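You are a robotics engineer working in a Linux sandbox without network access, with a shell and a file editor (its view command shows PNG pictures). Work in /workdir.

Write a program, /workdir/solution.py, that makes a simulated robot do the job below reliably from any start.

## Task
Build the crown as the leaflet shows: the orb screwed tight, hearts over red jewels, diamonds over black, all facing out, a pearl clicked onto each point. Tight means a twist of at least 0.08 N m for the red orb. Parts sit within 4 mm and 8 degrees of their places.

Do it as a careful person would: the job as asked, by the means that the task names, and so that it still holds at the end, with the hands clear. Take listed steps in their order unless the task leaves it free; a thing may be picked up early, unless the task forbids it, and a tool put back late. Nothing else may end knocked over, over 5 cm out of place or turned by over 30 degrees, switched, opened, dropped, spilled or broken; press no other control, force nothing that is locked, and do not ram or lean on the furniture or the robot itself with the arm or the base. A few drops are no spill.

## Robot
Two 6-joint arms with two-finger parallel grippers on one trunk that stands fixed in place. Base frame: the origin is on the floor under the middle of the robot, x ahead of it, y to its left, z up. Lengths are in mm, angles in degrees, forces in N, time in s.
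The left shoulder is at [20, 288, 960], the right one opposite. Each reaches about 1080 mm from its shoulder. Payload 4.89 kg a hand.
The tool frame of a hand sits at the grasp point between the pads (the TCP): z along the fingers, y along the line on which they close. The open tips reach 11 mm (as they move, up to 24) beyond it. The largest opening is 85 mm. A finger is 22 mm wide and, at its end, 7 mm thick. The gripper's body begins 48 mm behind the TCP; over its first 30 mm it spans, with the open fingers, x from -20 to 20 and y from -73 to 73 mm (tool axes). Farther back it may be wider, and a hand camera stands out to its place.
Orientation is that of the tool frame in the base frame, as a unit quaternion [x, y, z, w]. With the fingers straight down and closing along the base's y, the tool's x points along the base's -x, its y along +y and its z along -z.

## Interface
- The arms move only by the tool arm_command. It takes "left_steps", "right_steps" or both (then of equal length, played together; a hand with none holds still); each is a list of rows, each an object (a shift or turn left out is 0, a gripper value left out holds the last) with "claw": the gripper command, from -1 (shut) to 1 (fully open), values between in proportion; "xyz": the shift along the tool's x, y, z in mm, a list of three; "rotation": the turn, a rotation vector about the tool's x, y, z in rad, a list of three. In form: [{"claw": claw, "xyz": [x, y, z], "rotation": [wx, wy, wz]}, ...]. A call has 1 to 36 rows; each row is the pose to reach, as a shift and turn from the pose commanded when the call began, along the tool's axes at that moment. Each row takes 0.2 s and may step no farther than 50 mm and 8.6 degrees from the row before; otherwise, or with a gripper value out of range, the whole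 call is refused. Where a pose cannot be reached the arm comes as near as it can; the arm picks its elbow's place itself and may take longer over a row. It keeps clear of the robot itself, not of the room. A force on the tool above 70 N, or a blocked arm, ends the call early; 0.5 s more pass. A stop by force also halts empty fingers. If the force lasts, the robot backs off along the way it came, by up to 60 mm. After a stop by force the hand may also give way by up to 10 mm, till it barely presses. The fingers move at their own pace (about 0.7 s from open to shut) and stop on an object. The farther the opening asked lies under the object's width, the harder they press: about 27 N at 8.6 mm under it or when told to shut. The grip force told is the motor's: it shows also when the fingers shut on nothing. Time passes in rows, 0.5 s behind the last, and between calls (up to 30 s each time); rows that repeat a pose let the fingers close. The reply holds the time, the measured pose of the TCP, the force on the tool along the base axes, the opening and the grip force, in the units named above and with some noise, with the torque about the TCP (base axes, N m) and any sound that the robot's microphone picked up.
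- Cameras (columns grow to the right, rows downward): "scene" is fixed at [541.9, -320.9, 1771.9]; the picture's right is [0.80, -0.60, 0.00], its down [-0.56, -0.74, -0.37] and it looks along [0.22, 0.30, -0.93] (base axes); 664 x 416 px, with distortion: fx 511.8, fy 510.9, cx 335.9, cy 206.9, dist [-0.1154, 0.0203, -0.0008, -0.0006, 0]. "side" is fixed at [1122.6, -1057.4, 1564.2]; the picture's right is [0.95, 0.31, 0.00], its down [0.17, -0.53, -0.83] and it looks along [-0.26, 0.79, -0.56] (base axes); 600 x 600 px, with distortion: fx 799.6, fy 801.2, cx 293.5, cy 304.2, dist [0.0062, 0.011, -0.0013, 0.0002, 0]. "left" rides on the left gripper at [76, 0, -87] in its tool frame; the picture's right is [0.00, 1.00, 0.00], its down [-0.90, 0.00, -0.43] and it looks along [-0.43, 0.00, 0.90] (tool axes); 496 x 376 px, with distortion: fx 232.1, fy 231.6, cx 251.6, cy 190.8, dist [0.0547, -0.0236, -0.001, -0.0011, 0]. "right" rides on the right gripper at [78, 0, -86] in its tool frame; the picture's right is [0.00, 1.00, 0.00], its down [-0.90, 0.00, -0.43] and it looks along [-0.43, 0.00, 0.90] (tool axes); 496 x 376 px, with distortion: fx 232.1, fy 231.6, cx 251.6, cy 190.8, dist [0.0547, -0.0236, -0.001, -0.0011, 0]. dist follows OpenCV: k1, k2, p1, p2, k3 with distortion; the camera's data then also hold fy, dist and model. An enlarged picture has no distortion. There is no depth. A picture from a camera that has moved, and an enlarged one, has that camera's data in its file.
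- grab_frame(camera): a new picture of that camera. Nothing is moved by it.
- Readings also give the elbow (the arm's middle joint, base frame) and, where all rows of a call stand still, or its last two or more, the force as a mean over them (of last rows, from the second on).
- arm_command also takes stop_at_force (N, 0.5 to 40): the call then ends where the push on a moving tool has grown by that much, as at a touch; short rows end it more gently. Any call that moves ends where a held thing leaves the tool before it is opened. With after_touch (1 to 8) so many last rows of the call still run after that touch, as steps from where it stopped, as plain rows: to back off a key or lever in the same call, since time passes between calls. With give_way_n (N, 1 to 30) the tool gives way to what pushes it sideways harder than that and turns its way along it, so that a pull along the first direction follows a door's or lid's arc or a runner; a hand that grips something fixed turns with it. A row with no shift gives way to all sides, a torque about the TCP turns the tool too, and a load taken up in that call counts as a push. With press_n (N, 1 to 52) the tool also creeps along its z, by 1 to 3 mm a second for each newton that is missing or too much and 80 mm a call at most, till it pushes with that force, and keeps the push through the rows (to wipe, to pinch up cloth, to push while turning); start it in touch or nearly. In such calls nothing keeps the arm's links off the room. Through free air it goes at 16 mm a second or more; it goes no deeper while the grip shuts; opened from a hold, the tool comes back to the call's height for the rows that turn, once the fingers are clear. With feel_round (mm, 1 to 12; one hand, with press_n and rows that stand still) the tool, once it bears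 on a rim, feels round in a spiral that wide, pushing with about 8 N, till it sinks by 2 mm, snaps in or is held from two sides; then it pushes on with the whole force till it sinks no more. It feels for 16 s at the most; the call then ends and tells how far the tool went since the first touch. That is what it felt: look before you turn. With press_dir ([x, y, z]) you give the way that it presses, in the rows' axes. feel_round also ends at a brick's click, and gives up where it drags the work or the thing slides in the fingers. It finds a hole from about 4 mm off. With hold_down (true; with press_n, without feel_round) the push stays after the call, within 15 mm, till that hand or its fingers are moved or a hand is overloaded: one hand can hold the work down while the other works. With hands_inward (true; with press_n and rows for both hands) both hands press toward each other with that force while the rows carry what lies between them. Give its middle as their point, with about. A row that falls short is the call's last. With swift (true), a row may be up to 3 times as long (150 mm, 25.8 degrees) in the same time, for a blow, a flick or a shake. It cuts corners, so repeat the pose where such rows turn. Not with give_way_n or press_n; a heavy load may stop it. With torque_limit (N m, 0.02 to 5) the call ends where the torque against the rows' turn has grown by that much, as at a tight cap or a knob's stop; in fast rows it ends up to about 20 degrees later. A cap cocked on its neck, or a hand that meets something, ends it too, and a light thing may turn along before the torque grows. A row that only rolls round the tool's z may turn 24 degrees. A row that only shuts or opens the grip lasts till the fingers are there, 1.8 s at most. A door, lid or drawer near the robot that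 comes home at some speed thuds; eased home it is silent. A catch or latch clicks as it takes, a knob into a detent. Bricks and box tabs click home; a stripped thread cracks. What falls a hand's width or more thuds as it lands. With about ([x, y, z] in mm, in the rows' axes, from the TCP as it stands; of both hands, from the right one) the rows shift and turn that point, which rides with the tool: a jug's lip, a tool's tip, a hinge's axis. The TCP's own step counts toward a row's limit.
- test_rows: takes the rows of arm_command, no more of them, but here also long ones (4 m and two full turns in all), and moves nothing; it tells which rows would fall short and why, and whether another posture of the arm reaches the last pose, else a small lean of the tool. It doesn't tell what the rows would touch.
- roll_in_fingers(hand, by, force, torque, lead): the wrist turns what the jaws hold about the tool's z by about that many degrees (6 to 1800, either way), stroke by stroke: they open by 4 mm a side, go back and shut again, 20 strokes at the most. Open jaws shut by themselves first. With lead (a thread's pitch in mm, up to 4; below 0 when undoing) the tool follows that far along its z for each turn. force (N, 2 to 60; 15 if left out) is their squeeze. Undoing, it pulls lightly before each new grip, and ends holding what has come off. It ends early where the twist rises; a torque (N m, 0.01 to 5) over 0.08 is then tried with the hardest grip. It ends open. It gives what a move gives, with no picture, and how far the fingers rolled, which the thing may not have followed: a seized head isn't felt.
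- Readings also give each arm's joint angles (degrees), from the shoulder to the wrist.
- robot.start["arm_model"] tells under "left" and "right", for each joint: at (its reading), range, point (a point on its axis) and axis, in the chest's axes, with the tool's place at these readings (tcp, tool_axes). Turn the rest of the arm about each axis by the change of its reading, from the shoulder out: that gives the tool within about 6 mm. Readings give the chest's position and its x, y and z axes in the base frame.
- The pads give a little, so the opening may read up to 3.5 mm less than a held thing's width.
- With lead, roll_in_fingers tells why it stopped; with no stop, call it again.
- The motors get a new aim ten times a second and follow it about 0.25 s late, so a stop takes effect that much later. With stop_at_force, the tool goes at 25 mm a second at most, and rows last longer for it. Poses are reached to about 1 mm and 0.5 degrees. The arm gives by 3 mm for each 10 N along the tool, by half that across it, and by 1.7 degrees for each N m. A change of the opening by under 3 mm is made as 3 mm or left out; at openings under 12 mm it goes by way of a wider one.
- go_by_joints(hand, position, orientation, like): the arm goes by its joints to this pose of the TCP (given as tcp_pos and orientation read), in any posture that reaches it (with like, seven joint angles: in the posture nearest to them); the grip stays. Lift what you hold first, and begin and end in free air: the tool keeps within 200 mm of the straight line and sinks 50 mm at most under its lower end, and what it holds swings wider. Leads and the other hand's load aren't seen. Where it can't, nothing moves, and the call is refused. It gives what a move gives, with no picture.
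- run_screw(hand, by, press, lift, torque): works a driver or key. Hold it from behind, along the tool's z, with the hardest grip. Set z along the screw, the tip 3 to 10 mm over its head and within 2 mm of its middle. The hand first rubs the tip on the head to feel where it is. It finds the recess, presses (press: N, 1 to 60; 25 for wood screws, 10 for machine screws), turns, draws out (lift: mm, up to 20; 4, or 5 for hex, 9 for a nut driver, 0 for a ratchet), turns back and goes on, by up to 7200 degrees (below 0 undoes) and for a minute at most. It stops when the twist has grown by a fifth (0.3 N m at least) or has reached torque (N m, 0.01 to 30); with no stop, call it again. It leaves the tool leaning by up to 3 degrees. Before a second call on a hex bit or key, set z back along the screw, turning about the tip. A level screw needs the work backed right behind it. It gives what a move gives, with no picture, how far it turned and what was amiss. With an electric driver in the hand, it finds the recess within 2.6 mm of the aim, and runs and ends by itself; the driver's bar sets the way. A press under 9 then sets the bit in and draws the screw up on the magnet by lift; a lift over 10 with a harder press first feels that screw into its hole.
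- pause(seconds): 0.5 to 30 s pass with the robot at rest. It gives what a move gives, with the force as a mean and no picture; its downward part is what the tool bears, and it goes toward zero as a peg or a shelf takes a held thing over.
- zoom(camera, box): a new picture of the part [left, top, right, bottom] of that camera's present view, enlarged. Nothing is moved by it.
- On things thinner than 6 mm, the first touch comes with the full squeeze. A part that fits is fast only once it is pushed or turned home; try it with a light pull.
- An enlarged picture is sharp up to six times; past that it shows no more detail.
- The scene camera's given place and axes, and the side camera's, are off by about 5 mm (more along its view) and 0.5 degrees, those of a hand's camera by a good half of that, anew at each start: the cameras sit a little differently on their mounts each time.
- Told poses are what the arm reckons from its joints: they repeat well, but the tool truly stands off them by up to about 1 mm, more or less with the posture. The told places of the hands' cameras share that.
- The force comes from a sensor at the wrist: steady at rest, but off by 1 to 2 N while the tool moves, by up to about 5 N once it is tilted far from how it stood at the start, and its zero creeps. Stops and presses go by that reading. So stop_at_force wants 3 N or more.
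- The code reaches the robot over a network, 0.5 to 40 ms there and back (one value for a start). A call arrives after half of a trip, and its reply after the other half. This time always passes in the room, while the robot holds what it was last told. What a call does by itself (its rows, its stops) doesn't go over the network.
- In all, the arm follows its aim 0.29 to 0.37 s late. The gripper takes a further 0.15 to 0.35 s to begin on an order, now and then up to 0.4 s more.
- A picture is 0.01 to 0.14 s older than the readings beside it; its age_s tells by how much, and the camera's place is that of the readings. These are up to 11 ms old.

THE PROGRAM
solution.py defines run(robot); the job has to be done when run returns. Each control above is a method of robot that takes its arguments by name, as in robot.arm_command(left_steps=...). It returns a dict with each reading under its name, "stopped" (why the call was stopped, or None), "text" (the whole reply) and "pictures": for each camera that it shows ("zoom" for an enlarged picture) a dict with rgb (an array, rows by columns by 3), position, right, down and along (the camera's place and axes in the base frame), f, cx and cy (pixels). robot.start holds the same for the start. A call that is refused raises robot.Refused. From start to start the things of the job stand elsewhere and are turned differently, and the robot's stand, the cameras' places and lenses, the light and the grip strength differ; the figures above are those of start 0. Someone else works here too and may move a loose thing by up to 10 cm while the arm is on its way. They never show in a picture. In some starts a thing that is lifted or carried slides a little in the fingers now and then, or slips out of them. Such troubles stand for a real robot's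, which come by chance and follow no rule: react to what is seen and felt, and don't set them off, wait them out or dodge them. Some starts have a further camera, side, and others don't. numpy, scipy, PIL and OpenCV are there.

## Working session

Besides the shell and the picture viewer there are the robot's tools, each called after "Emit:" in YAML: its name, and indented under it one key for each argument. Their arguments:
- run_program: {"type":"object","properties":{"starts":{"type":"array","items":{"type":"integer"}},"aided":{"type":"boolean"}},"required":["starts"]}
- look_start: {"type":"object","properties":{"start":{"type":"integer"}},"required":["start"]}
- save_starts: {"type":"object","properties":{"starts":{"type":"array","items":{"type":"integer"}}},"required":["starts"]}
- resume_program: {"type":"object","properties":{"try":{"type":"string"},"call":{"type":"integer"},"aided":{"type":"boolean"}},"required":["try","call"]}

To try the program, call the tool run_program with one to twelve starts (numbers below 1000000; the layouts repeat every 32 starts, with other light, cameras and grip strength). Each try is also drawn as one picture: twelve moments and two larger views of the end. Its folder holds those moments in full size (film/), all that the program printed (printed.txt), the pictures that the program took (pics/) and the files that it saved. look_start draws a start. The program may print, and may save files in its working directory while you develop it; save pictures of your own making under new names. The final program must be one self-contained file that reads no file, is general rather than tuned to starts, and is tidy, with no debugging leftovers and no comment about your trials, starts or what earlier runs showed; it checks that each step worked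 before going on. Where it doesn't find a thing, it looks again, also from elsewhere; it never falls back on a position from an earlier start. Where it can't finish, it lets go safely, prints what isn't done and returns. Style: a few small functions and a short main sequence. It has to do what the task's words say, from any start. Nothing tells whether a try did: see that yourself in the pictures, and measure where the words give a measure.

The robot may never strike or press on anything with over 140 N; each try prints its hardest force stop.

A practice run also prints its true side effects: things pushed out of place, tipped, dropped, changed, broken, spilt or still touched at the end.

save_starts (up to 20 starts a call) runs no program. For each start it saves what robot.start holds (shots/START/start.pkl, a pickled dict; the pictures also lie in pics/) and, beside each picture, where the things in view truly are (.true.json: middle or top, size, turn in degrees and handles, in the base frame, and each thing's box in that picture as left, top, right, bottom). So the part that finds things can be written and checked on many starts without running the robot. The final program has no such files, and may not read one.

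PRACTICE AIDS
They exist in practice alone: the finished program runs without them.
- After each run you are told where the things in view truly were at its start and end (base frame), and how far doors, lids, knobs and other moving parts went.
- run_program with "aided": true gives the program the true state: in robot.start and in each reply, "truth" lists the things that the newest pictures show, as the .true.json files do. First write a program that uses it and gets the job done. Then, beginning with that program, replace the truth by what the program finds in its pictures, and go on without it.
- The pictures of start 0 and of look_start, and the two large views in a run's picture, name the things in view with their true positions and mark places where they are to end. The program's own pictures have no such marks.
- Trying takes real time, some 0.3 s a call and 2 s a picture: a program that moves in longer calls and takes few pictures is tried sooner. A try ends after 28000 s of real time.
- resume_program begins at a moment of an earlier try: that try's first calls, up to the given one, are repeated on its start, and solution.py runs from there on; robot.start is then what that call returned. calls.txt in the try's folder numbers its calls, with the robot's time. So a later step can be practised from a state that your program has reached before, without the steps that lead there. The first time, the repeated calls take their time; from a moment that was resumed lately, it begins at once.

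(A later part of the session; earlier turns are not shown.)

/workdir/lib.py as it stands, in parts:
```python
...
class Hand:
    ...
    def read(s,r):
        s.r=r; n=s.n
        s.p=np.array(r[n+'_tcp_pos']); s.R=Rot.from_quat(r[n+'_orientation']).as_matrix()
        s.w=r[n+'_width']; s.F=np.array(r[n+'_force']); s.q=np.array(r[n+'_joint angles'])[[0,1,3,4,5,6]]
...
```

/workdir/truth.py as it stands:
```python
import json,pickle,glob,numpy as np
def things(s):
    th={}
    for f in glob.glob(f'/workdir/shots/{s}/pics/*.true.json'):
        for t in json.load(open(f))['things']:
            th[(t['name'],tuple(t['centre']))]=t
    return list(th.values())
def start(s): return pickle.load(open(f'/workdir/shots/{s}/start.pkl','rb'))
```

```bash
mkdir -p /workdir/src; cd /workdir/src; cat > a_geometry.py <<'E'
"""Builds the costume crown: the orb, three hearts, three diamonds, six pearls.

Lengths are in mm and angles in degrees. A pose is a 4x4 matrix in the base frame.
"""
import itertools

import cv2
import numpy as np
from scipy.spatial import cKDTree
from scipy.spatial.transform import Rotation

TABLE = 740.0


class Trouble(Exception):
    """A step did not work out; the bench is looked over again before the next try."""


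# ---------------------------------------------------------------- poses

def shift(x=0.0, y=0.0, z=0.0):
    pose = np.eye(4)
    pose[:3, 3] = x, y, z
    return pose


def spin(rotvec):
    pose = np.eye(4)
    pose[:3, :3] = Rotation.from_rotvec(rotvec, degrees=True).as_matrix()
    return pose


def yaw(angle):
    return spin([0, 0, angle])


def pitch(angle):
    return spin([0, angle, 0])


def raised(pose, height):
    return shift(z=height) @ pose


def carry(pose, points):
    return np.asarray(points, float) @ pose[:3, :3].T + pose[:3, 3]


def place(pose):
    return pose[:3, 3]


def rotvec(pose):
    return Rotation.from_matrix(pose[:3, :3]).as_rotvec(degrees=True)


def azimuth(vector):
    return np.degrees(np.arctan2(vector[1], vector[0]))


def lean(pose):
    """The angle between the pose's z and the vertical."""
    return np.degrees(np.arccos(np.clip(pose[2, 2], -1, 1)))


def wrap(angle, period=360):
    return (angle + period / 2) % period - period / 2


def pointing(heading, tilt):
    """Fingers down, then tilted toward heading; with tilt > 0 the camera is on the lower side."""
    return yaw(heading) @ pitch(180 - tilt)


inv, norm = np.linalg.inv, np.linalg.norm
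E
cat > b_parts.py <<'E'


# ---------------------------------------------------------------- the parts, as sets of convex pieces

def box(xs, ys, zs):
    return np.array(list(itertools.product(xs, ys, zs)), float)


def lathe(*rings, count=36):
    """A body of revolution round z through the given (radius, height) rings."""
    a = np.linspace(0, 2 * np.pi, count, endpoint=False)
    return np.vstack([np.c_[r * np.cos(a), r * np.sin(a), np.full(count, z)] for r, z in rings])


def sphere(radius):
    return lathe(*[(radius * np.sin(a), radius * np.cos(a)) for a in np.linspace(0, np.pi, 31)], count=60)


def plate(*levels):
    """Slabs of a point's plate, 4 thick, between the given (half width, height) levels."""
    return [np.vstack([box([-2, 2], [-w, w], [z]) for w, z in pair]) for pair in zip(levels, levels[1:])]


def finial(top):
    return [lathe((3.2, top - 11), (5.5, top - 8), (5.5, top - 7)), lathe((2.5, top - 7), (2.5, top - 1), (1.5, top))]


RIM, SLOT_RADIUS, WASHER, STUD, BAND_RADIUS = 48.0, 77.5, 64.0, 73.0, 91.0
TAB, PIN, BLOCK_SEAT, BLOCK_PITCH = 22.0, 7.0, 29.0, 70.0
HEIGHT = {"heart": 83.0, "diamond": 61.0}      # from a point's shoulder to the top of its pin
RADIUS = {"orb": 15.0, "pearl": 9.0}
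FOOT = {"orb": 23.0, "pearl": 11.0}            # from a ball's middle to the underside of its gold foot
FOOT_RADIUS = {"orb": 12.0, "pearl": 7.0}

# Origins: a point's shoulder (x out of its face), a ball's middle, and the table under the band
# (x toward a red jewel) or under a block (x the way its points face).
SHAPES = {
    "heart": plate((33, 0), (33, 7), (19, 22), (10, 45), (4, 72)) + finial(HEIGHT["heart"]),
    "diamond": plate((33, 0), (33, 7), (19, 16), (9, 38), (4, 50)) + finial(HEIGHT["diamond"]),
    "orb": [sphere(RADIUS["orb"]), lathe((12, -23), (12, -12))],
    "pearl": [sphere(RADIUS["pearl"]), lathe((7, -11), (6.5, -6))],
    "band": [lathe((91, 0), (91, 16), (87.5, 18), (87.5, RIM)), lathe((60, RIM - 12), (13, WASHER), (3, STUD))],
    "block": [box([-105, 105], [-36, 36], [0, 7])]
             + [box([x - 8, x + 8], [-30, 30], [7, 27]) for x in (-BLOCK_PITCH, 0, BLOCK_PITCH)],
}


def top_surface(pieces, step):
    """Points on the upper side of a shape, on a grid of the given step."""
    cloud = []
    for piece in pieces:
        faces = ConvexHull(piece).equations
        low, high = piece.min(0), piece.max(0)
        grid = box(*[np.linspace(low[i], high[i], int((high[i] - low[i]) / step) + 2) for i in (0, 1)], [0])
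        upper = faces[faces[:, 2] > 1e-6]
        grid[:, 2] = (-(grid @ upper[:, :3].T + upper[:, 3]) / upper[:, 2]).min(1)
        cloud.append(grid[(grid @ faces[:, :3].T + faces[:, 3]).max(1) < 0.1])
    return np.vstack(cloud + [piece[::max(1, len(piece) // 80)] for piece in pieces])


CLOUDS = {kind: top_surface(pieces, 6 if kind in ("band", "block") else 3) for kind, pieces in SHAPES.items()}


class Thing:
    def __init__(self, kind, pose):
        self.kind, self.pose = kind, pose

    def cloud(self):
        return carry(self.pose, CLOUDS[self.kind])


def slot_pose(band, index):
    """Where a point's shoulder belongs; the even slots are over red jewels."""
    return band @ yaw(60 * index) @ shift(SLOT_RADIUS, 0, RIM)
E
sed -i 's/from scipy.spatial import cKDTree/from scipy.spatial import ConvexHull, cKDTree/' a_geometry.py
cat > c_arm.py <<'E'


# ---------------------------------------------------------------- reach and clearance

UPPER_ARM, FOREARM, WRIST_SIDE, WRIST_LINK, HAND_LENGTH = 425.0, 392.0, 134.0, 100.0, 242.0
STRETCH_LIMIT, ROLL_LIMIT = 809.0, 168.0


def shoulder(side):
    return np.array([60.0, 420.0 * side, 960.0])


def posture(side, pose):
    """How far the arm is stretched, the last joint's angle, and points along wrist and forearm."""
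    wrist = place(pose) - HAND_LENGTH * pose[:3, 2] - shoulder(side)
    heading = np.arctan2(wrist[1], wrist[0]) + side * np.arcsin(min(1, WRIST_SIDE / norm(wrist[:2])))
    across = np.array([-np.sin(heading), np.cos(heading), 0])
    link = np.cross(pose[:3, 2], across)
    knuckle = wrist - WRIST_LINK * link / norm(link)
    end = knuckle + side * WRIST_SIDE * across
    stretch = norm(end)
    along = (stretch ** 2 + UPPER_ARM ** 2 - FOREARM ** 2) / (2 * stretch)
    elbow = (along * end + np.sqrt(max(0, UPPER_ARM ** 2 - along ** 2)) * np.cross(end, across)) / stretch
    links = np.vstack([wrist, np.linspace(knuckle, end, 3), np.linspace(end, elbow, 7)[1:4]])
    return stretch, np.degrees(np.arctan2(-across @ pose[:3, 0], across @ pose[:3, 1])), links + shoulder(side)


def ease(side, *poses):
    """What is left of the arm's reach and roll at the worst of these poses; below 0 is out of reach."""
    states = [posture(side, pose) for pose in poses]
    return min(min(STRETCH_LIMIT - stretch, ROLL_LIMIT - abs(roll)) for stretch, roll, _ in states)


def fingertip(opening):
    """How far the fingertips stand beyond the TCP; the fingers swing on links 57.5 long."""
    return np.sqrt(57.5 ** 2 - (opening / 2 - 5.7) ** 2) - 33


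def hand_boxes(opening):
    """Low and high corners of boxes round the hand's +y half, in the tool frame."""
    half, tip = opening / 2, fingertip(opening)
    return np.array([
        [[-11, half, tip - 38], [11, half + 7.5, tip]],
        [[-8, half, tip - 38], [8, half + 13, tip - 6]],
        [[-14, 0, -32], [14, half + 38, tip - 38]],
        [[-17, 0, -52], [17, 52 + opening / 3, -32]],
        [[-20, 0, -92], [20, 64 + opening / 9, -52]],
        [[-38, 0, -250], [38, 38, -92]],
        [[-56, 0, -125], [-30, 20, -76]],
        [[38, 0, -120], [98, 17, -77]]])


def clearance(side, pose, opening, cloud):
    """The least distance from hand and arm to the cloud of obstacles."""
    near = carry(inv(pose), cloud[norm(cloud - carry(pose, [0, 0, -90]), axis=1) < 180])
    near[:, 1] = abs(near[:, 1])
    gap = 50.0
    for low, high in hand_boxes(opening):
        outside = np.maximum(low - near, near - high)
        gap = (norm(np.maximum(outside, 0), axis=1) + np.minimum(outside[:, [0, 2]].max(1), 0)
               * (outside[:, 1] < 0)).min(initial=gap)
    links = posture(side, pose)[2]
    tall = cloud[cloud[:, 2] > links[:, 2].min() - 110]
    return min([gap] + [norm(tall - link, axis=1).min(initial=200) - 60 for link in links])


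def headroom(pose, opening):
    """The height of the hand's lowest corner over the table."""
    corners = np.vstack([box(*zip(low * [1, 0, 1] - high * [0, 1, 0], high)) for low, high in hand_boxes(opening)])
    return carry(pose, corners)[:, 2].min() - TABLE
E
cat > ../study.py <<'E'
import sys,time
exec(''.join(open('/workdir/src/'+f).read() for f in('a_geometry.py','b_parts.py','c_arm.py')))
import truth as T
def world(s):
    W=[]
    for t in T.things(s):
        c=np.array(t['centre']); n=t['name']
        if 'point' in n: W.append(Thing('heart' if 'heart' in n else 'diamond',shift(c[0],c[1],769)@yaw(t['yaw']-90)))
        if 'crown' in n: W.append(Thing('band',shift(c[0],c[1],740)@yaw(t['yaw']+30)))
        if n=='pearl': W.append(Thing('pearl',shift(c[0],c[1],751)))
    return W
def point_grasp(kind,face,tilt):
    a=np.radians(abs(tilt)); h=max(11*np.sin(a)+8, {'heart':29,'diamond':0}[kind])
    u=max(0,(21-(HEIGHT[kind]-9-h)*np.sin(a))/np.cos(a))
    return yaw(90*face)@shift(-np.sign(tilt)*u,0,h)@pointing(0,tilt)@shift(z=-24.2)
if __name__=='__main__':
  print({k:len(v) for k,v in CLOUDS.items()})
  W=world(0); band=shift(800,0,740)@yaw(30)
  for kind in('heart','diamond'):
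    others=np.vstack([Thing('band',band).cloud(),Thing('orb',raised(band,87)).cloud()]+[Thing(k,slot_pose(band,i)).cloud() for i,k in (((0,'heart'),(2,'heart'),(3,'diamond'),(5,'diamond')) if kind=='diamond' else ((3,'heart'),(5,'heart')))])
    for tilt in(-50,-40,-30,-25,-20,-15,15,20,25,30,40):
        G=point_grasp(kind,1,tilt); P=slot_pose(band,1)@G
        print(kind,tilt,np.round(carry(G,[0,0,24.2]),1),'crown',round(clearance(1,P,16,others),1),'collar',round(clearance(1,P,4,carry(slot_pose(band,1),np.vstack(SHAPES[kind][-2:]))),1))
  for s in range(32):
    out=[]
    for t in world(s):
        if t.kind in HEIGHT:
            best={}
            for face in(1,-1):
                for tilt in (-50,-40,-30,-20) if t.kind=='heart' else (-25,-20,-15):
                    P=t.pose@point_grasp(t.kind,face,tilt)
                    e=max(ease(sd,P,raised(P,30)) for sd in(1,-1))
                    best[face]=max(best.get(face,(-999,0)),(round(e),tilt))
            if min(best.values())[0]<5: out.append((t.kind[0],place(t.pose)[:2].astype(int).tolist(),best))
    print(s,out)
E
cd ..; python3 study.py
```

```text
{'heart': 476, 'diamond': 476, 'orb': 301, 'pearl': 201, 'band': 1324, 'block': 694}
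heart -50 [ 0.  0. 29.] crown 20.4 collar 18.2
heart -40 [ 0.  0. 29.] crown 21.7 collar 11.4
heart -30 [ 0.  0. 29.] crown 23.3 collar 4.2
heart -25 [ 0.   2.2 29. ] crown 24.1 collar 2.4
heart -20 [ 0.  6. 29.] crown 25.0 collar 2.2
heart -15 [ 0.   9.7 29. ] crown 25.9 collar 1.9
heart 15 [-0.  -9.7 29. ] crown 25.9 collar 1.9
heart 20 [-0. -6. 29.] crown 25.0 collar 2.2
heart 25 [-0.  -2.2 29. ] crown 24.1 collar 2.4
heart 30 [ 0.  0. 29.] crown 23.3 collar 4.2
heart 40 [ 0.  0. 29.] crown 21.7 collar 11.4
diamond -50 [ 0.   0.  16.4] crown -17.7 collar 12.8
diamond -40 [ 0.   0.  15.1] crown -13.5 collar 8.1
diamond -30 [ 0.   2.  13.5] crown -0.0 collar 3.3
diamond -25 [ 0.   4.8 12.6] crown 4.7 collar 2.6
diamond -20 [ 0.   7.7 11.8] crown 7.9 collar 2.2
diamond -15 [ 0.  10.7 10.8] crown 7.8 collar 1.9
diamond 15 [ -0.  -10.7  10.8] crown 7.8 collar 1.9
diamond 20 [-0.  -7.7 11.8] crown 7.8 collar 2.2
diamond 25 [-0.  -4.8 12.6] crown 4.7 collar 2.6
diamond 30 [-0.  -2.  13.5] crown -0.0 collar 3.3
diamond 40 [ 0.   0.  15.1] crown -13.5 collar 8.1
0 [('h', [966, -146], {1: (-92, -20), -1: (39, -50)}), ('d', [917, -196], {1: (-21, -15), -1: (43, -20)})]
1 []
2 [('h', [886, 199], {1: (-10, -20), -1: (58, -40)})]
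3 []
4 [('h', [902, 158], {1: (3, -50), -1: (57, -50)}), ('h', [938, -240], {1: (36, -40), -1: (-11, -20)})]
5 [('h', [979, -128], {1: (-110, -20), -1: (22, -50)}), ('d', [930, -178], {1: (-38, -15), -1: (43, -20)})]
6 [('h', [928, -198], {1: (52, -50), -1: (-18, -20)})]
7 []
8 []
9 []
10 [('h', [906, -153], {1: (69, -50), -1: (-9, -50)})]
11 []
12 []
13 [('h', [905, 218], {1: (-12, -20), -1: (69, -50)})]
14 [('h', [979, 98], {1: (6, -50), -1: (-86, -20)}), ('d', [917, 131], {1: (21, -25), -1: (-11, -15)})]
15 [('h', [954, 216], {1: (-74, -20), -1: (54, -30)}), ('d', [891, 186], {1: (-9, -15), -1: (51, -20)}), ('h', [922, -295], {1: (84, -50), -1: (1, -20)})]
16 []
17 []
18 []
19 [('h', [906, -148], {1: (-4, -20), -1: (42, -50)})]
20 [('h', [918, 135], {1: (-12, -50), -1: (56, -50)}), ('h', [948, -253], {1: (50, -50), -1: (-27, -20)})]
21 [('h', [931, 251], {1: (-7, -20), -1: (55, -50)})]
22 []
23 [('h', [937, 177], {1: (-25, -20), -1: (23, -50)})]
24 []
25 []
26 []
27 [('h', [907, -196], {1: (69, -50), -1: (3, -20)})]
28 [('h', [918, -317], {1: (67, -50), -1: (-10, -20)})]
29 []
30 [('h', [941, 245], {1: (-36, -20), -1: (73, -50)})]
31 []
```

```bash
cd /workdir && ls -la . src && cat src/*.py
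```

```text
.:
total 100
drwxr-xr-x  8 agent agent 4096 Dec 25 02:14 .
drwxr-xr-x 22 root  root  4096 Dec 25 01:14 ..
-rw-r--r--  1 agent agent  775 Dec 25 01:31 e1.py
-rw-r--r--  1 agent agent 1243 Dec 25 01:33 e2.py
-rw-r--r--  1 agent agent 1684 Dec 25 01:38 e3.py
-rw-r--r--  1 agent agent  689 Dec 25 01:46 e4.py
-rw-r--r--  1 agent agent 2112 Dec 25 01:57 e5.py
-rw-r--r--  1 agent agent  598 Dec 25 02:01 e6.py
-rw-r--r--  1 agent agent 1310 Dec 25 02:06 e7.py
-rw-r--r--  1 agent agent 1486 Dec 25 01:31 kin.py
-rw-r--r--  1 agent agent 4635 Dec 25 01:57 lib.py
-rw-r--r--  1 agent agent 1531 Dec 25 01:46 model.py
-rw-r--r--  1 agent agent  785 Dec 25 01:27 mont.py
drwxr-xr-x  2 agent agent 4096 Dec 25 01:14 pics
-rw-r--r--  1 agent agent 1106 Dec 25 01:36 rect.py
drwxr-xr-x 12 agent agent 4096 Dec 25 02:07 runs
drwxr-xr-x 34 agent agent 4096 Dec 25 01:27 shots
-rw-r--r--  1 agent agent 5945 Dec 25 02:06 solution.py
drwxr-xr-x  2 agent agent 4096 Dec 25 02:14 src
drwxr-xr-x  3 agent agent 4096 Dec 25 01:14 start0
-rw-r--r--  1 agent agent 2011 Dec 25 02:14 study.py
-rw-r--r--  1 agent agent  327 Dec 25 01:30 truth.py
drwxr-xr-x  2 agent agent 4096 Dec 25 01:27 v

src:
total 20
drwxr-xr-x 2 agent agent 4096 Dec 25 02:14 .
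drwxr-xr-x 8 agent agent 4096 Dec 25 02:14 ..
-rw-r--r-- 1 agent agent 1648 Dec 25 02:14 a_geometry.py
-rw-r--r-- 1 agent agent 3214 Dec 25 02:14 b_parts.py
-rw-r--r-- 1 agent agent 3200 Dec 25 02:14 c_arm.py
"""Builds the costume crown: the orb, three hearts, three diamonds, six pearls.

Lengths are in mm and angles in degrees. A pose is a 4x4 matrix in the base frame.
"""
import itertools

import cv2
import numpy as np
from scipy.spatial import ConvexHull, cKDTree
from scipy.spatial.transform import Rotation

TABLE = 740.0


class Trouble(Exception):
    """A step did not work out; the bench is looked over again before the next try."""


# ---------------------------------------------------------------- poses

def shift(x=0.0, y=0.0, z=0.0):
    pose = np.eye(4)
    pose[:3, 3] = x, y, z
    return pose


def spin(rotvec):
    pose = np.eye(4)
    pose[:3, :3] = Rotation.from_rotvec(rotvec, degrees=True).as_matrix()
    return pose


def yaw(angle):
    return spin([0, 0, angle])


def pitch(angle):
    return spin([0, angle, 0])


def raised(pose, height):
    return shift(z=height) @ pose


def carry(pose, points):
    return np.asarray(points, float) @ pose[:3, :3].T + pose[:3, 3]


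def place(pose):
    return pose[:3, 3]


def rotvec(pose):
    return Rotation.from_matrix(pose[:3, :3]).as_rotvec(degrees=True)


def azimuth(vector):
    return np.degrees(np.arctan2(vector[1], vector[0]))


def lean(pose):
    """The angle between the pose's z and the vertical."""
    return np.degrees(np.arccos(np.clip(pose[2, 2], -1, 1)))


def wrap(angle, period=360):
    return (angle + period / 2) % period - period / 2


def pointing(heading, tilt):
    """Fingers down, then tilted toward heading; with tilt > 0 the camera is on the lower side."""
    return yaw(heading) @ pitch(180 - tilt)


inv, norm = np.linalg.inv, np.linalg.norm


# ---------------------------------------------------------------- the parts, as sets of convex pieces

def box(xs, ys, zs):
    return np.array(list(itertools.product(xs, ys, zs)), float)


def lathe(*rings, count=36):
    """A body of revolution round z through the given (radius, height) rings."""
    a = np.linspace(0, 2 * np.pi, count, endpoint=False)
    return np.vstack([np.c_[r * np.cos(a), r * np.sin(a), np.full(count, z)] for r, z in rings])


def sphere(radius):
    return lathe(*[(radius * np.sin(a), radius * np.cos(a)) for a in np.linspace(0, np.pi, 31)], count=60)


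def plate(*levels):
    """Slabs of a point's plate, 4 thick, between the given (half width, height) levels."""
    return [np.vstack([box([-2, 2], [-w, w], [z]) for w, z in pair]) for pair in zip(levels, levels[1:])]


def finial(top):
    return [lathe((3.2, top - 11), (5.5, top - 8), (5.5, top - 7)), lathe((2.5, top - 7), (2.5, top - 1), (1.5, top))]


RIM, SLOT_RADIUS, WASHER, STUD, BAND_RADIUS = 48.0, 77.5, 64.0, 73.0, 91.0
TAB, PIN, BLOCK_SEAT, BLOCK_PITCH = 22.0, 7.0, 29.0, 70.0
HEIGHT = {"heart": 83.0, "diamond": 61.0}      # from a point's shoulder to the top of its pin
RADIUS = {"orb": 15.0, "pearl": 9.0}
FOOT = {"orb": 23.0, "pearl": 11.0}            # from a ball's middle to the underside of its gold foot
FOOT_RADIUS = {"orb": 12.0, "pearl": 7.0}

# Origins: a point's shoulder (x out of its face), a ball's middle, and the table under the band
# (x toward a red jewel) or under a block (x the way its points face).
SHAPES = {
    "heart": plate((33, 0), (33, 7), (19, 22), (10, 45), (4, 72)) + finial(HEIGHT["heart"]),
    "diamond": plate((33, 0), (33, 7), (19, 16), (9, 38), (4, 50)) + finial(HEIGHT["diamond"]),
    "orb": [sphere(RADIUS["orb"]), lathe((12, -23), (12, -12))],
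    "pearl": [sphere(RADIUS["pearl"]), lathe((7, -11), (6.5, -6))],
    "band": [lathe((91, 0), (91, 16), (87.5, 18), (87.5, RIM)), lathe((60, RIM - 12), (13, WASHER), (3, STUD))],
    "block": [box([-105, 105], [-36, 36], [0, 7])]
             + [box([x - 8, x + 8], [-30, 30], [7, 27]) for x in (-BLOCK_PITCH, 0, BLOCK_PITCH)],
}


def top_surface(pieces, step):
    """Points on the upper side of a shape, on a grid of the given step."""
    cloud = []
    for piece in pieces:
        faces = ConvexHull(piece).equations
        low, high = piece.min(0), piece.max(0)
        grid = box(*[np.linspace(low[i], high[i], int((high[i] - low[i]) / step) + 2) for i in (0, 1)], [0])
        upper = faces[faces[:, 2] > 1e-6]
        grid[:, 2] = (-(grid @ upper[:, :3].T + upper[:, 3]) / upper[:, 2]).min(1)
        cloud.append(grid[(grid @ faces[:, :3].T + faces[:, 3]).max(1) < 0.1])
    return np.vstack(cloud + [piece[::max(1, len(piece) // 80)] for piece in pieces])


CLOUDS = {kind: top_surface(pieces, 6 if kind in ("band", "block") else 3) for kind, pieces in SHAPES.items()}


class Thing:
    def __init__(self, kind, pose):
        self.kind, self.pose = kind, pose

    def cloud(self):
        return carry(self.pose, CLOUDS[self.kind])


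def slot_pose(band, index):
    """Where a point's shoulder belongs; the even slots are over red jewels."""
    return band @ yaw(60 * index) @ shift(SLOT_RADIUS, 0, RIM)


# ---------------------------------------------------------------- reach and clearance

UPPER_ARM, FOREARM, WRIST_SIDE, WRIST_LINK, HAND_LENGTH = 425.0, 392.0, 134.0, 100.0, 242.0
STRETCH_LIMIT, ROLL_LIMIT = 809.0, 168.0


def shoulder(side):
    return np.array([60.0, 420.0 * side, 960.0])


def posture(side, pose):
    """How far the arm is stretched, the last joint's angle, and points along wrist and forearm."""
    wrist = place(pose) - HAND_LENGTH * pose[:3, 2] - shoulder(side)
    heading = np.arctan2(wrist[1], wrist[0]) + side * np.arcsin(min(1, WRIST_SIDE / norm(wrist[:2])))
    across = np.array([-np.sin(heading), np.cos(heading), 0])
    link = np.cross(pose[:3, 2], across)
    knuckle = wrist - WRIST_LINK * link / norm(link)
    end = knuckle + side * WRIST_SIDE * across
    stretch = norm(end)
    along = (stretch ** 2 + UPPER_ARM ** 2 - FOREARM ** 2) / (2 * stretch)
    elbow = (along * end + np.sqrt(max(0, UPPER_ARM ** 2 - along ** 2)) * np.cross(end, across)) / stretch
    links = np.vstack([wrist, np.linspace(knuckle, end, 3), np.linspace(end, elbow, 7)[1:4]])
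    return stretch, np.degrees(np.arctan2(-across @ pose[:3, 0], across @ pose[:3, 1])), links + shoulder(side)


def ease(side, *poses):
    """What is left of the arm's reach and roll at the worst of these poses; below 0 is out of reach."""
    states = [posture(side, pose) for pose in poses]
    return min(min(STRETCH_LIMIT - stretch, ROLL_LIMIT - abs(roll)) for stretch, roll, _ in states)


def fingertip(opening):
    """How far the fingertips stand beyond the TCP; the fingers swing on links 57.5 long."""
    return np.sqrt(57.5 ** 2 - (opening / 2 - 5.7) ** 2) - 33


def hand_boxes(opening):
    """Low and high corners of boxes round the hand's +y half, in the tool frame."""
    half, tip = opening / 2, fingertip(opening)
    return np.array([
        [[-11, half, tip - 38], [11, half + 7.5, tip]],
        [[-8, half, tip - 38], [8, half + 13, tip - 6]],
        [[-14, 0, -32], [14, half + 38, tip - 38]],
        [[-17, 0, -52], [17, 52 + opening / 3, -32]],
        [[-20, 0, -92], [20, 64 + opening / 9, -52]],
        [[-38, 0, -250], [38, 38, -92]],
        [[-56, 0, -125], [-30, 20, -76]],
        [[38, 0, -120], [98, 17, -77]]])


def clearance(side, pose, opening, cloud):
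    """The least distance from hand and arm to the cloud of obstacles."""
    near = carry(inv(pose), cloud[norm(cloud - carry(pose, [0, 0, -90]), axis=1) < 180])
    near[:, 1] = abs(near[:, 1])
    gap = 50.0
    for low, high in hand_boxes(opening):
        outside = np.maximum(low - near, near - high)
        gap = (norm(np.maximum(outside, 0), axis=1) + np.minimum(outside[:, [0, 2]].max(1), 0)
               * (outside[:, 1] < 0)).min(initial=gap)
    links = posture(side, pose)[2]
    tall = cloud[cloud[:, 2] > links[:, 2].min() - 110]
    return min([gap] + [norm(tall - link, axis=1).min(initial=200) - 60 for link in links])


def headroom(pose, opening):
    """The height of the hand's lowest corner over the table."""
    corners = np.vstack([box(*zip(low * [1, 0, 1] - high * [0, 1, 0], high)) for low, high in hand_boxes(opening)])
    return carry(pose, corners)[:, 2].min() - TABLE
```

```bash
cd /workdir && cat lib.py truth.py rect.py mont.py study.py
```

```text
import numpy as np, pickle, cv2
from PIL import Image
from scipy.spatial.transform import Rotation as Rot
def rv(v): return Rot.from_rotvec(v).as_matrix()
def rz(a): return rv([0,0,np.radians(a)])
def ry(a): return rv([0,np.radians(a),0])
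def rx(a): return rv([np.radians(a),0,0])
DOWN=np.diag([-1.,1,-1]); UP=np.array([0,0,1.])
V=lambda *a: np.array(a,float)
def hd(a): return V(np.cos(np.radians(a)),np.sin(np.radians(a)),0)
def att(az,tilt): return rz(az)@ry(-tilt)@DOWN
def posture(side,p,R):
    w=p-242*R[:,2]-V(60,420*side,960)
    psi=np.arctan2(w[1],w[0])+side*np.arcsin(134/np.hypot(w[0],w[1]))
    m=V(-np.sin(psi),np.cos(psi),0); k=np.cross(R[:,2],m)
    return np.linalg.norm(w+134*side*m-100*k/np.linalg.norm(k)), np.degrees(np.arctan2(-m@R[:,0],m@R[:,1]))
def split(R):
    z=R[:,2]; ax=np.cross(-UP,z); t=ax/max(np.linalg.norm(ax),1e-9)*np.arccos(np.clip(-z[2],-1,1))
    Y=rv(-t)@R@DOWN
    return t,np.degrees(np.arctan2(Y[1,0],Y[0,0]))
class Hand:
    def __init__(s,robot,name):
        s.robot=robot; s.n=name; s.read(robot.start)
        s.cp,s.cR=s.p,s.R
        s.side=1 if name=='left' else -1
    def read(s,r):
        s.r=r; n=s.n
        s.p=np.array(r[n+'_tcp_pos']); s.R=Rot.from_quat(r[n+'_orientation']).as_matrix()
        s.w=r[n+'_width']; s.F=np.array(r[n+'_force']); s.q=np.array(r[n+'_joint angles'])[[0,1,3,4,5,6]]
    def send(s,poses,claw=None,v=True,**kw):
        while poses:
            rows=[{'xyz':list(s.cR.T@(p-s.cp)),'rotation':list(Rot.from_matrix(s.cR.T@R).as_rotvec())} for p,R in poses[:36]]
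            n=len(rows)
            for i,r in enumerate(rows):
                if np.linalg.norm(r['rotation'])>2.5: n=i;break
            rows=rows[:n]; tgt=poses[n-1]; poses=poses[n:]
            if claw is not None:
                for r in rows: r['claw']=claw
            r=s.robot.arm_command(**{s.n+'_steps':rows},**kw); s.read(r)
            s.cp,s.cR=tgt
            if r['stopped'] or 'press_n' in kw or 'out of reach' in r['text']: s.cp,s.cR=s.p,s.R
            if r['stopped']: break
        if v: s.show(*tgt)
        return r
    def move(s,p,R=None,step=40,dang=6,hold=0,**kw):
        R=s.cR if R is None else R; p=np.array(p,float)
        d=p-s.cp; w=Rot.from_matrix(s.cR.T@R).as_rotvec()
        n=max(1,int(np.ceil(max(np.linalg.norm(d)/step,np.degrees(np.linalg.norm(w))/dang))))
        return s.send([(s.cp+d*i/n,s.cR@rv(w*i/n)) for i in range(1,n+1)]+[(p,R)]*hold,**kw)
    def travel(s,p,R,**kw):
        (D,j1),(_,j0)=posture(s.side,p,R),posture(s.side,s.cp,s.cR)
        assert D<812 and abs(j1)<173,('unreachable',p,D,j1)
        (t0,y0),(t1,y1)=split(s.cR),split(R)
        y1+=360*np.round((j1-j0-(y1-y0))/360)
        n=int(np.ceil(max((abs(y1-y0)+np.degrees(np.linalg.norm(t1-t0)))/8,np.linalg.norm(p-s.cp)/45,1)))
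        return s.send([(s.cp+(p-s.cp)*i/n,rv(t0+(t1-t0)*i/n)@rz(y0+(y1-y0)*i/n)@DOWN) for i in range(1,n+1)],**kw)
    def show(s,p=None,R=None):
        r=s.r;n=s.n
        e='' if p is None else 'err %s %s'%(np.round(s.p-p,1),np.round(np.degrees(Rot.from_matrix(s.R@R.T).as_rotvec()),1))
        extra=[l for l in r['text'].split('\n') if not l.startswith(('left_','right_','chest','t:')) and 'joints allow' not in l]
        print(n[0],r.get('t'),s.p,e,'F',s.F,'T',r[n+'_wrist_torque'],'w',s.w,r[n+'_grasp_force'],[e[:150] for e in extra] or '')
    def grip(s,w,hold=0):
        return s.move(s.cp,s.cR,claw=max(-1,min(1,w/42.5-1)),hold=hold)
    def call(s,name,**kw):
        r=getattr(s.robot,name)(**kw); s.read(r); s.cp,s.cR=s.p,s.R; s.show(); return r
def tip(w): return np.interp(w,[0,20,40,60,85],[24,24,22.5,19,11])
def snap(robot,cam,name,box=None,hand=None):
    if box is None:
        r=robot.grab_frame(camera=cam); p=r['pictures'][cam]
    else:
        r=robot.zoom(camera=cam,box=[int(b) for b in box]); p=r['pictures']['zoom']
    Image.fromarray(p['rgb']).save(name+'.png')
    p=dict(p); p['truth']=r.get('truth')
    if hand is not None: p['tcp']=hand.p; p['R']=hand.R; p['w']=hand.w
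    pickle.dump(p,open(name+'.pkl','wb'))
    return p
def truth(r,name): return [t for t in r['truth'] if name in t['name']]
def tell(p,name): print([(t['name'],t['centre'],t['yaw'],t['tilt']) for t in truth(p,name)])
CAMP=V(77,0,-86.5); CAMZ=V(-.427,0,.904); CAMY=V(-.904,0,-.427)
def campose(target,dist,az,el):
    R=rz(az)@ry(-(90-el)+25.3)@DOWN
    c=target-dist*(R@CAMZ)
    return c-R@CAMP,R
def zoomat(robot,h,X,half,name):
    c=h.p+h.R@CAMP; d=h.R.T@(X-c); z=d@CAMZ
    u,v=251.6+232*d[1]/z,190.8+232*(d@CAMY)/z; r=232*half/z
    return snap(robot,h.n,name,[max(0,u-r*1.32),max(0,v-r),min(496,u+r*1.32),min(376,v+r)],h)
import json,pickle,glob,numpy as np
def things(s):
    th={}
    for f in glob.glob(f'/workdir/shots/{s}/pics/*.true.json'):
        for t in json.load(open(f))['things']:
            th[(t['name'],tuple(t['centre']))]=t
    return list(th.values())
def start(s): return pickle.load(open(f'/workdir/shots/{s}/start.pkl','rb'))
import pickle,numpy as np,cv2
from lib import *
def load(f): return pickle.load(open(f,'rb'))
def proj(p,X):
    d=np.asarray(X,float)-p['position']; z=d@p['along']; x=d@p['right']/z; y=d@p['down']/z
    if 'dist' in p:
        k1,k2,p1,p2,_=p['dist']; r=x*x+y*y; k=1+k1*r+k2*r*r
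        x,y=x*k+2*p1*x*y+p2*(r+2*x*x),y*k+p1*(r+2*y*y)+2*p2*x*y
    return np.stack([p['cx']+p['f']*x,p['cy']+p.get('fy',p['f'])*y],-1)
def rect(p,o,a,b,ha,hb,res=.15,grid=10):
    u=np.arange(-ha,ha,res); v=np.arange(hb,-hb,-res)
    X=o+u[None,:,None]*a+v[:,None,None]*b
    m=proj(p,X).astype(np.float32)
    im=cv2.remap(p['rgb'],m[...,0],m[...,1],cv2.INTER_CUBIC)
    im=np.clip(im*1.5,0,255).astype(np.uint8)
    if grid:
        ov=im.copy()
        for g in np.arange(-200,200,grid):
            x=int(round((g+ha)/res)); y=int(round((hb-g)/res))
            cv2.line(ov,(x,0),(x,10000),(0,255,255),1); cv2.line(ov,(0,y),(10000,y),(0,255,255),1)
            cv2.putText(im,str(g),(x+2,12),0,.4,(255,255,255)); cv2.putText(im,str(g),(2,y-2),0,.4,(255,255,255))
        im=cv2.addWeighted(im,.75,ov,.25,0)
    return im
import sys,numpy as np
from PIL import Image, ImageDraw
def mont(files,out,cols=3,scale=1.0,labels=None):
    ims=[Image.open(f).convert('RGB') if isinstance(f,str) else Image.fromarray(f) for f in files]
    ims=[i.resize((int(i.width*scale),int(i.height*scale)),Image.LANCZOS) for i in ims]
    w=max(i.width for i in ims);h=max(i.height for i in ims)
    rows=(len(ims)+cols-1)//cols
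    M=Image.new('RGB',(w*cols,h*rows))
    d=ImageDraw.Draw(M)
    for k,i in enumerate(ims):
        M.paste(i,(k%cols*w,k//cols*h))
        t=labels[k] if labels else (files[k][-30:] if isinstance(files[k],str) else str(k))
        d.text((k%cols*w+3,k//cols*h+3),t,fill=(255,255,0))
    M.save(out)
if __name__=='__main__':
    mont(sys.argv[4:],sys.argv[1],int(sys.argv[2]),float(sys.argv[3]))
import sys,time
exec(''.join(open('/workdir/src/'+f).read() for f in('a_geometry.py','b_parts.py','c_arm.py')))
import truth as T
def world(s):
    W=[]
    for t in T.things(s):
        c=np.array(t['centre']); n=t['name']
        if 'point' in n: W.append(Thing('heart' if 'heart' in n else 'diamond',shift(c[0],c[1],769)@yaw(t['yaw']-90)))
        if 'crown' in n: W.append(Thing('band',shift(c[0],c[1],740)@yaw(t['yaw']+30)))
        if n=='pearl': W.append(Thing('pearl',shift(c[0],c[1],751)))
    return W
def point_grasp(kind,face,tilt):
    a=np.radians(abs(tilt)); h=max(11*np.sin(a)+8, {'heart':29,'diamond':0}[kind])
    u=max(0,(21-(HEIGHT[kind]-9-h)*np.sin(a))/np.cos(a))
    return yaw(90*face)@shift(-np.sign(tilt)*u,0,h)@pointing(0,tilt)@shift(z=-24.2)
if __name__=='__main__':
  print({k:len(v) for k,v in CLOUDS.items()})
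  W=world(0); band=shift(800,0,740)@yaw(30)
  for kind in('heart','diamond'):
    others=np.vstack([Thing('band',band).cloud(),Thing('orb',raised(band,87)).cloud()]+[Thing(k,slot_pose(band,i)).cloud() for i,k in (((0,'heart'),(2,'heart'),(3,'diamond'),(5,'diamond')) if kind=='diamond' else ((3,'heart'),(5,'heart')))])
    for tilt in(-50,-40,-30,-25,-20,-15,15,20,25,30,40):
        G=point_grasp(kind,1,tilt); P=slot_pose(band,1)@G
        print(kind,tilt,np.round(carry(G,[0,0,24.2]),1),'crown',round(clearance(1,P,16,others),1),'collar',round(clearance(1,P,4,carry(slot_pose(band,1),np.vstack(SHAPES[kind][-2:]))),1))
  for s in range(32):
    out=[]
    for t in world(s):
        if t.kind in HEIGHT:
            best={}
            for face in(1,-1):
                for tilt in (-50,-40,-30,-20) if t.kind=='heart' else (-25,-20,-15):
                    P=t.pose@point_grasp(t.kind,face,tilt)
                    e=max(ease(sd,P,raised(P,30)) for sd in(1,-1))
                    best[face]=max(best.get(face,(-999,0)),(round(e),tilt))
            if min(best.values())[0]<5: out.append((t.kind[0],place(t.pose)[:2].astype(int).tolist(),best))
    print(s,out)
```

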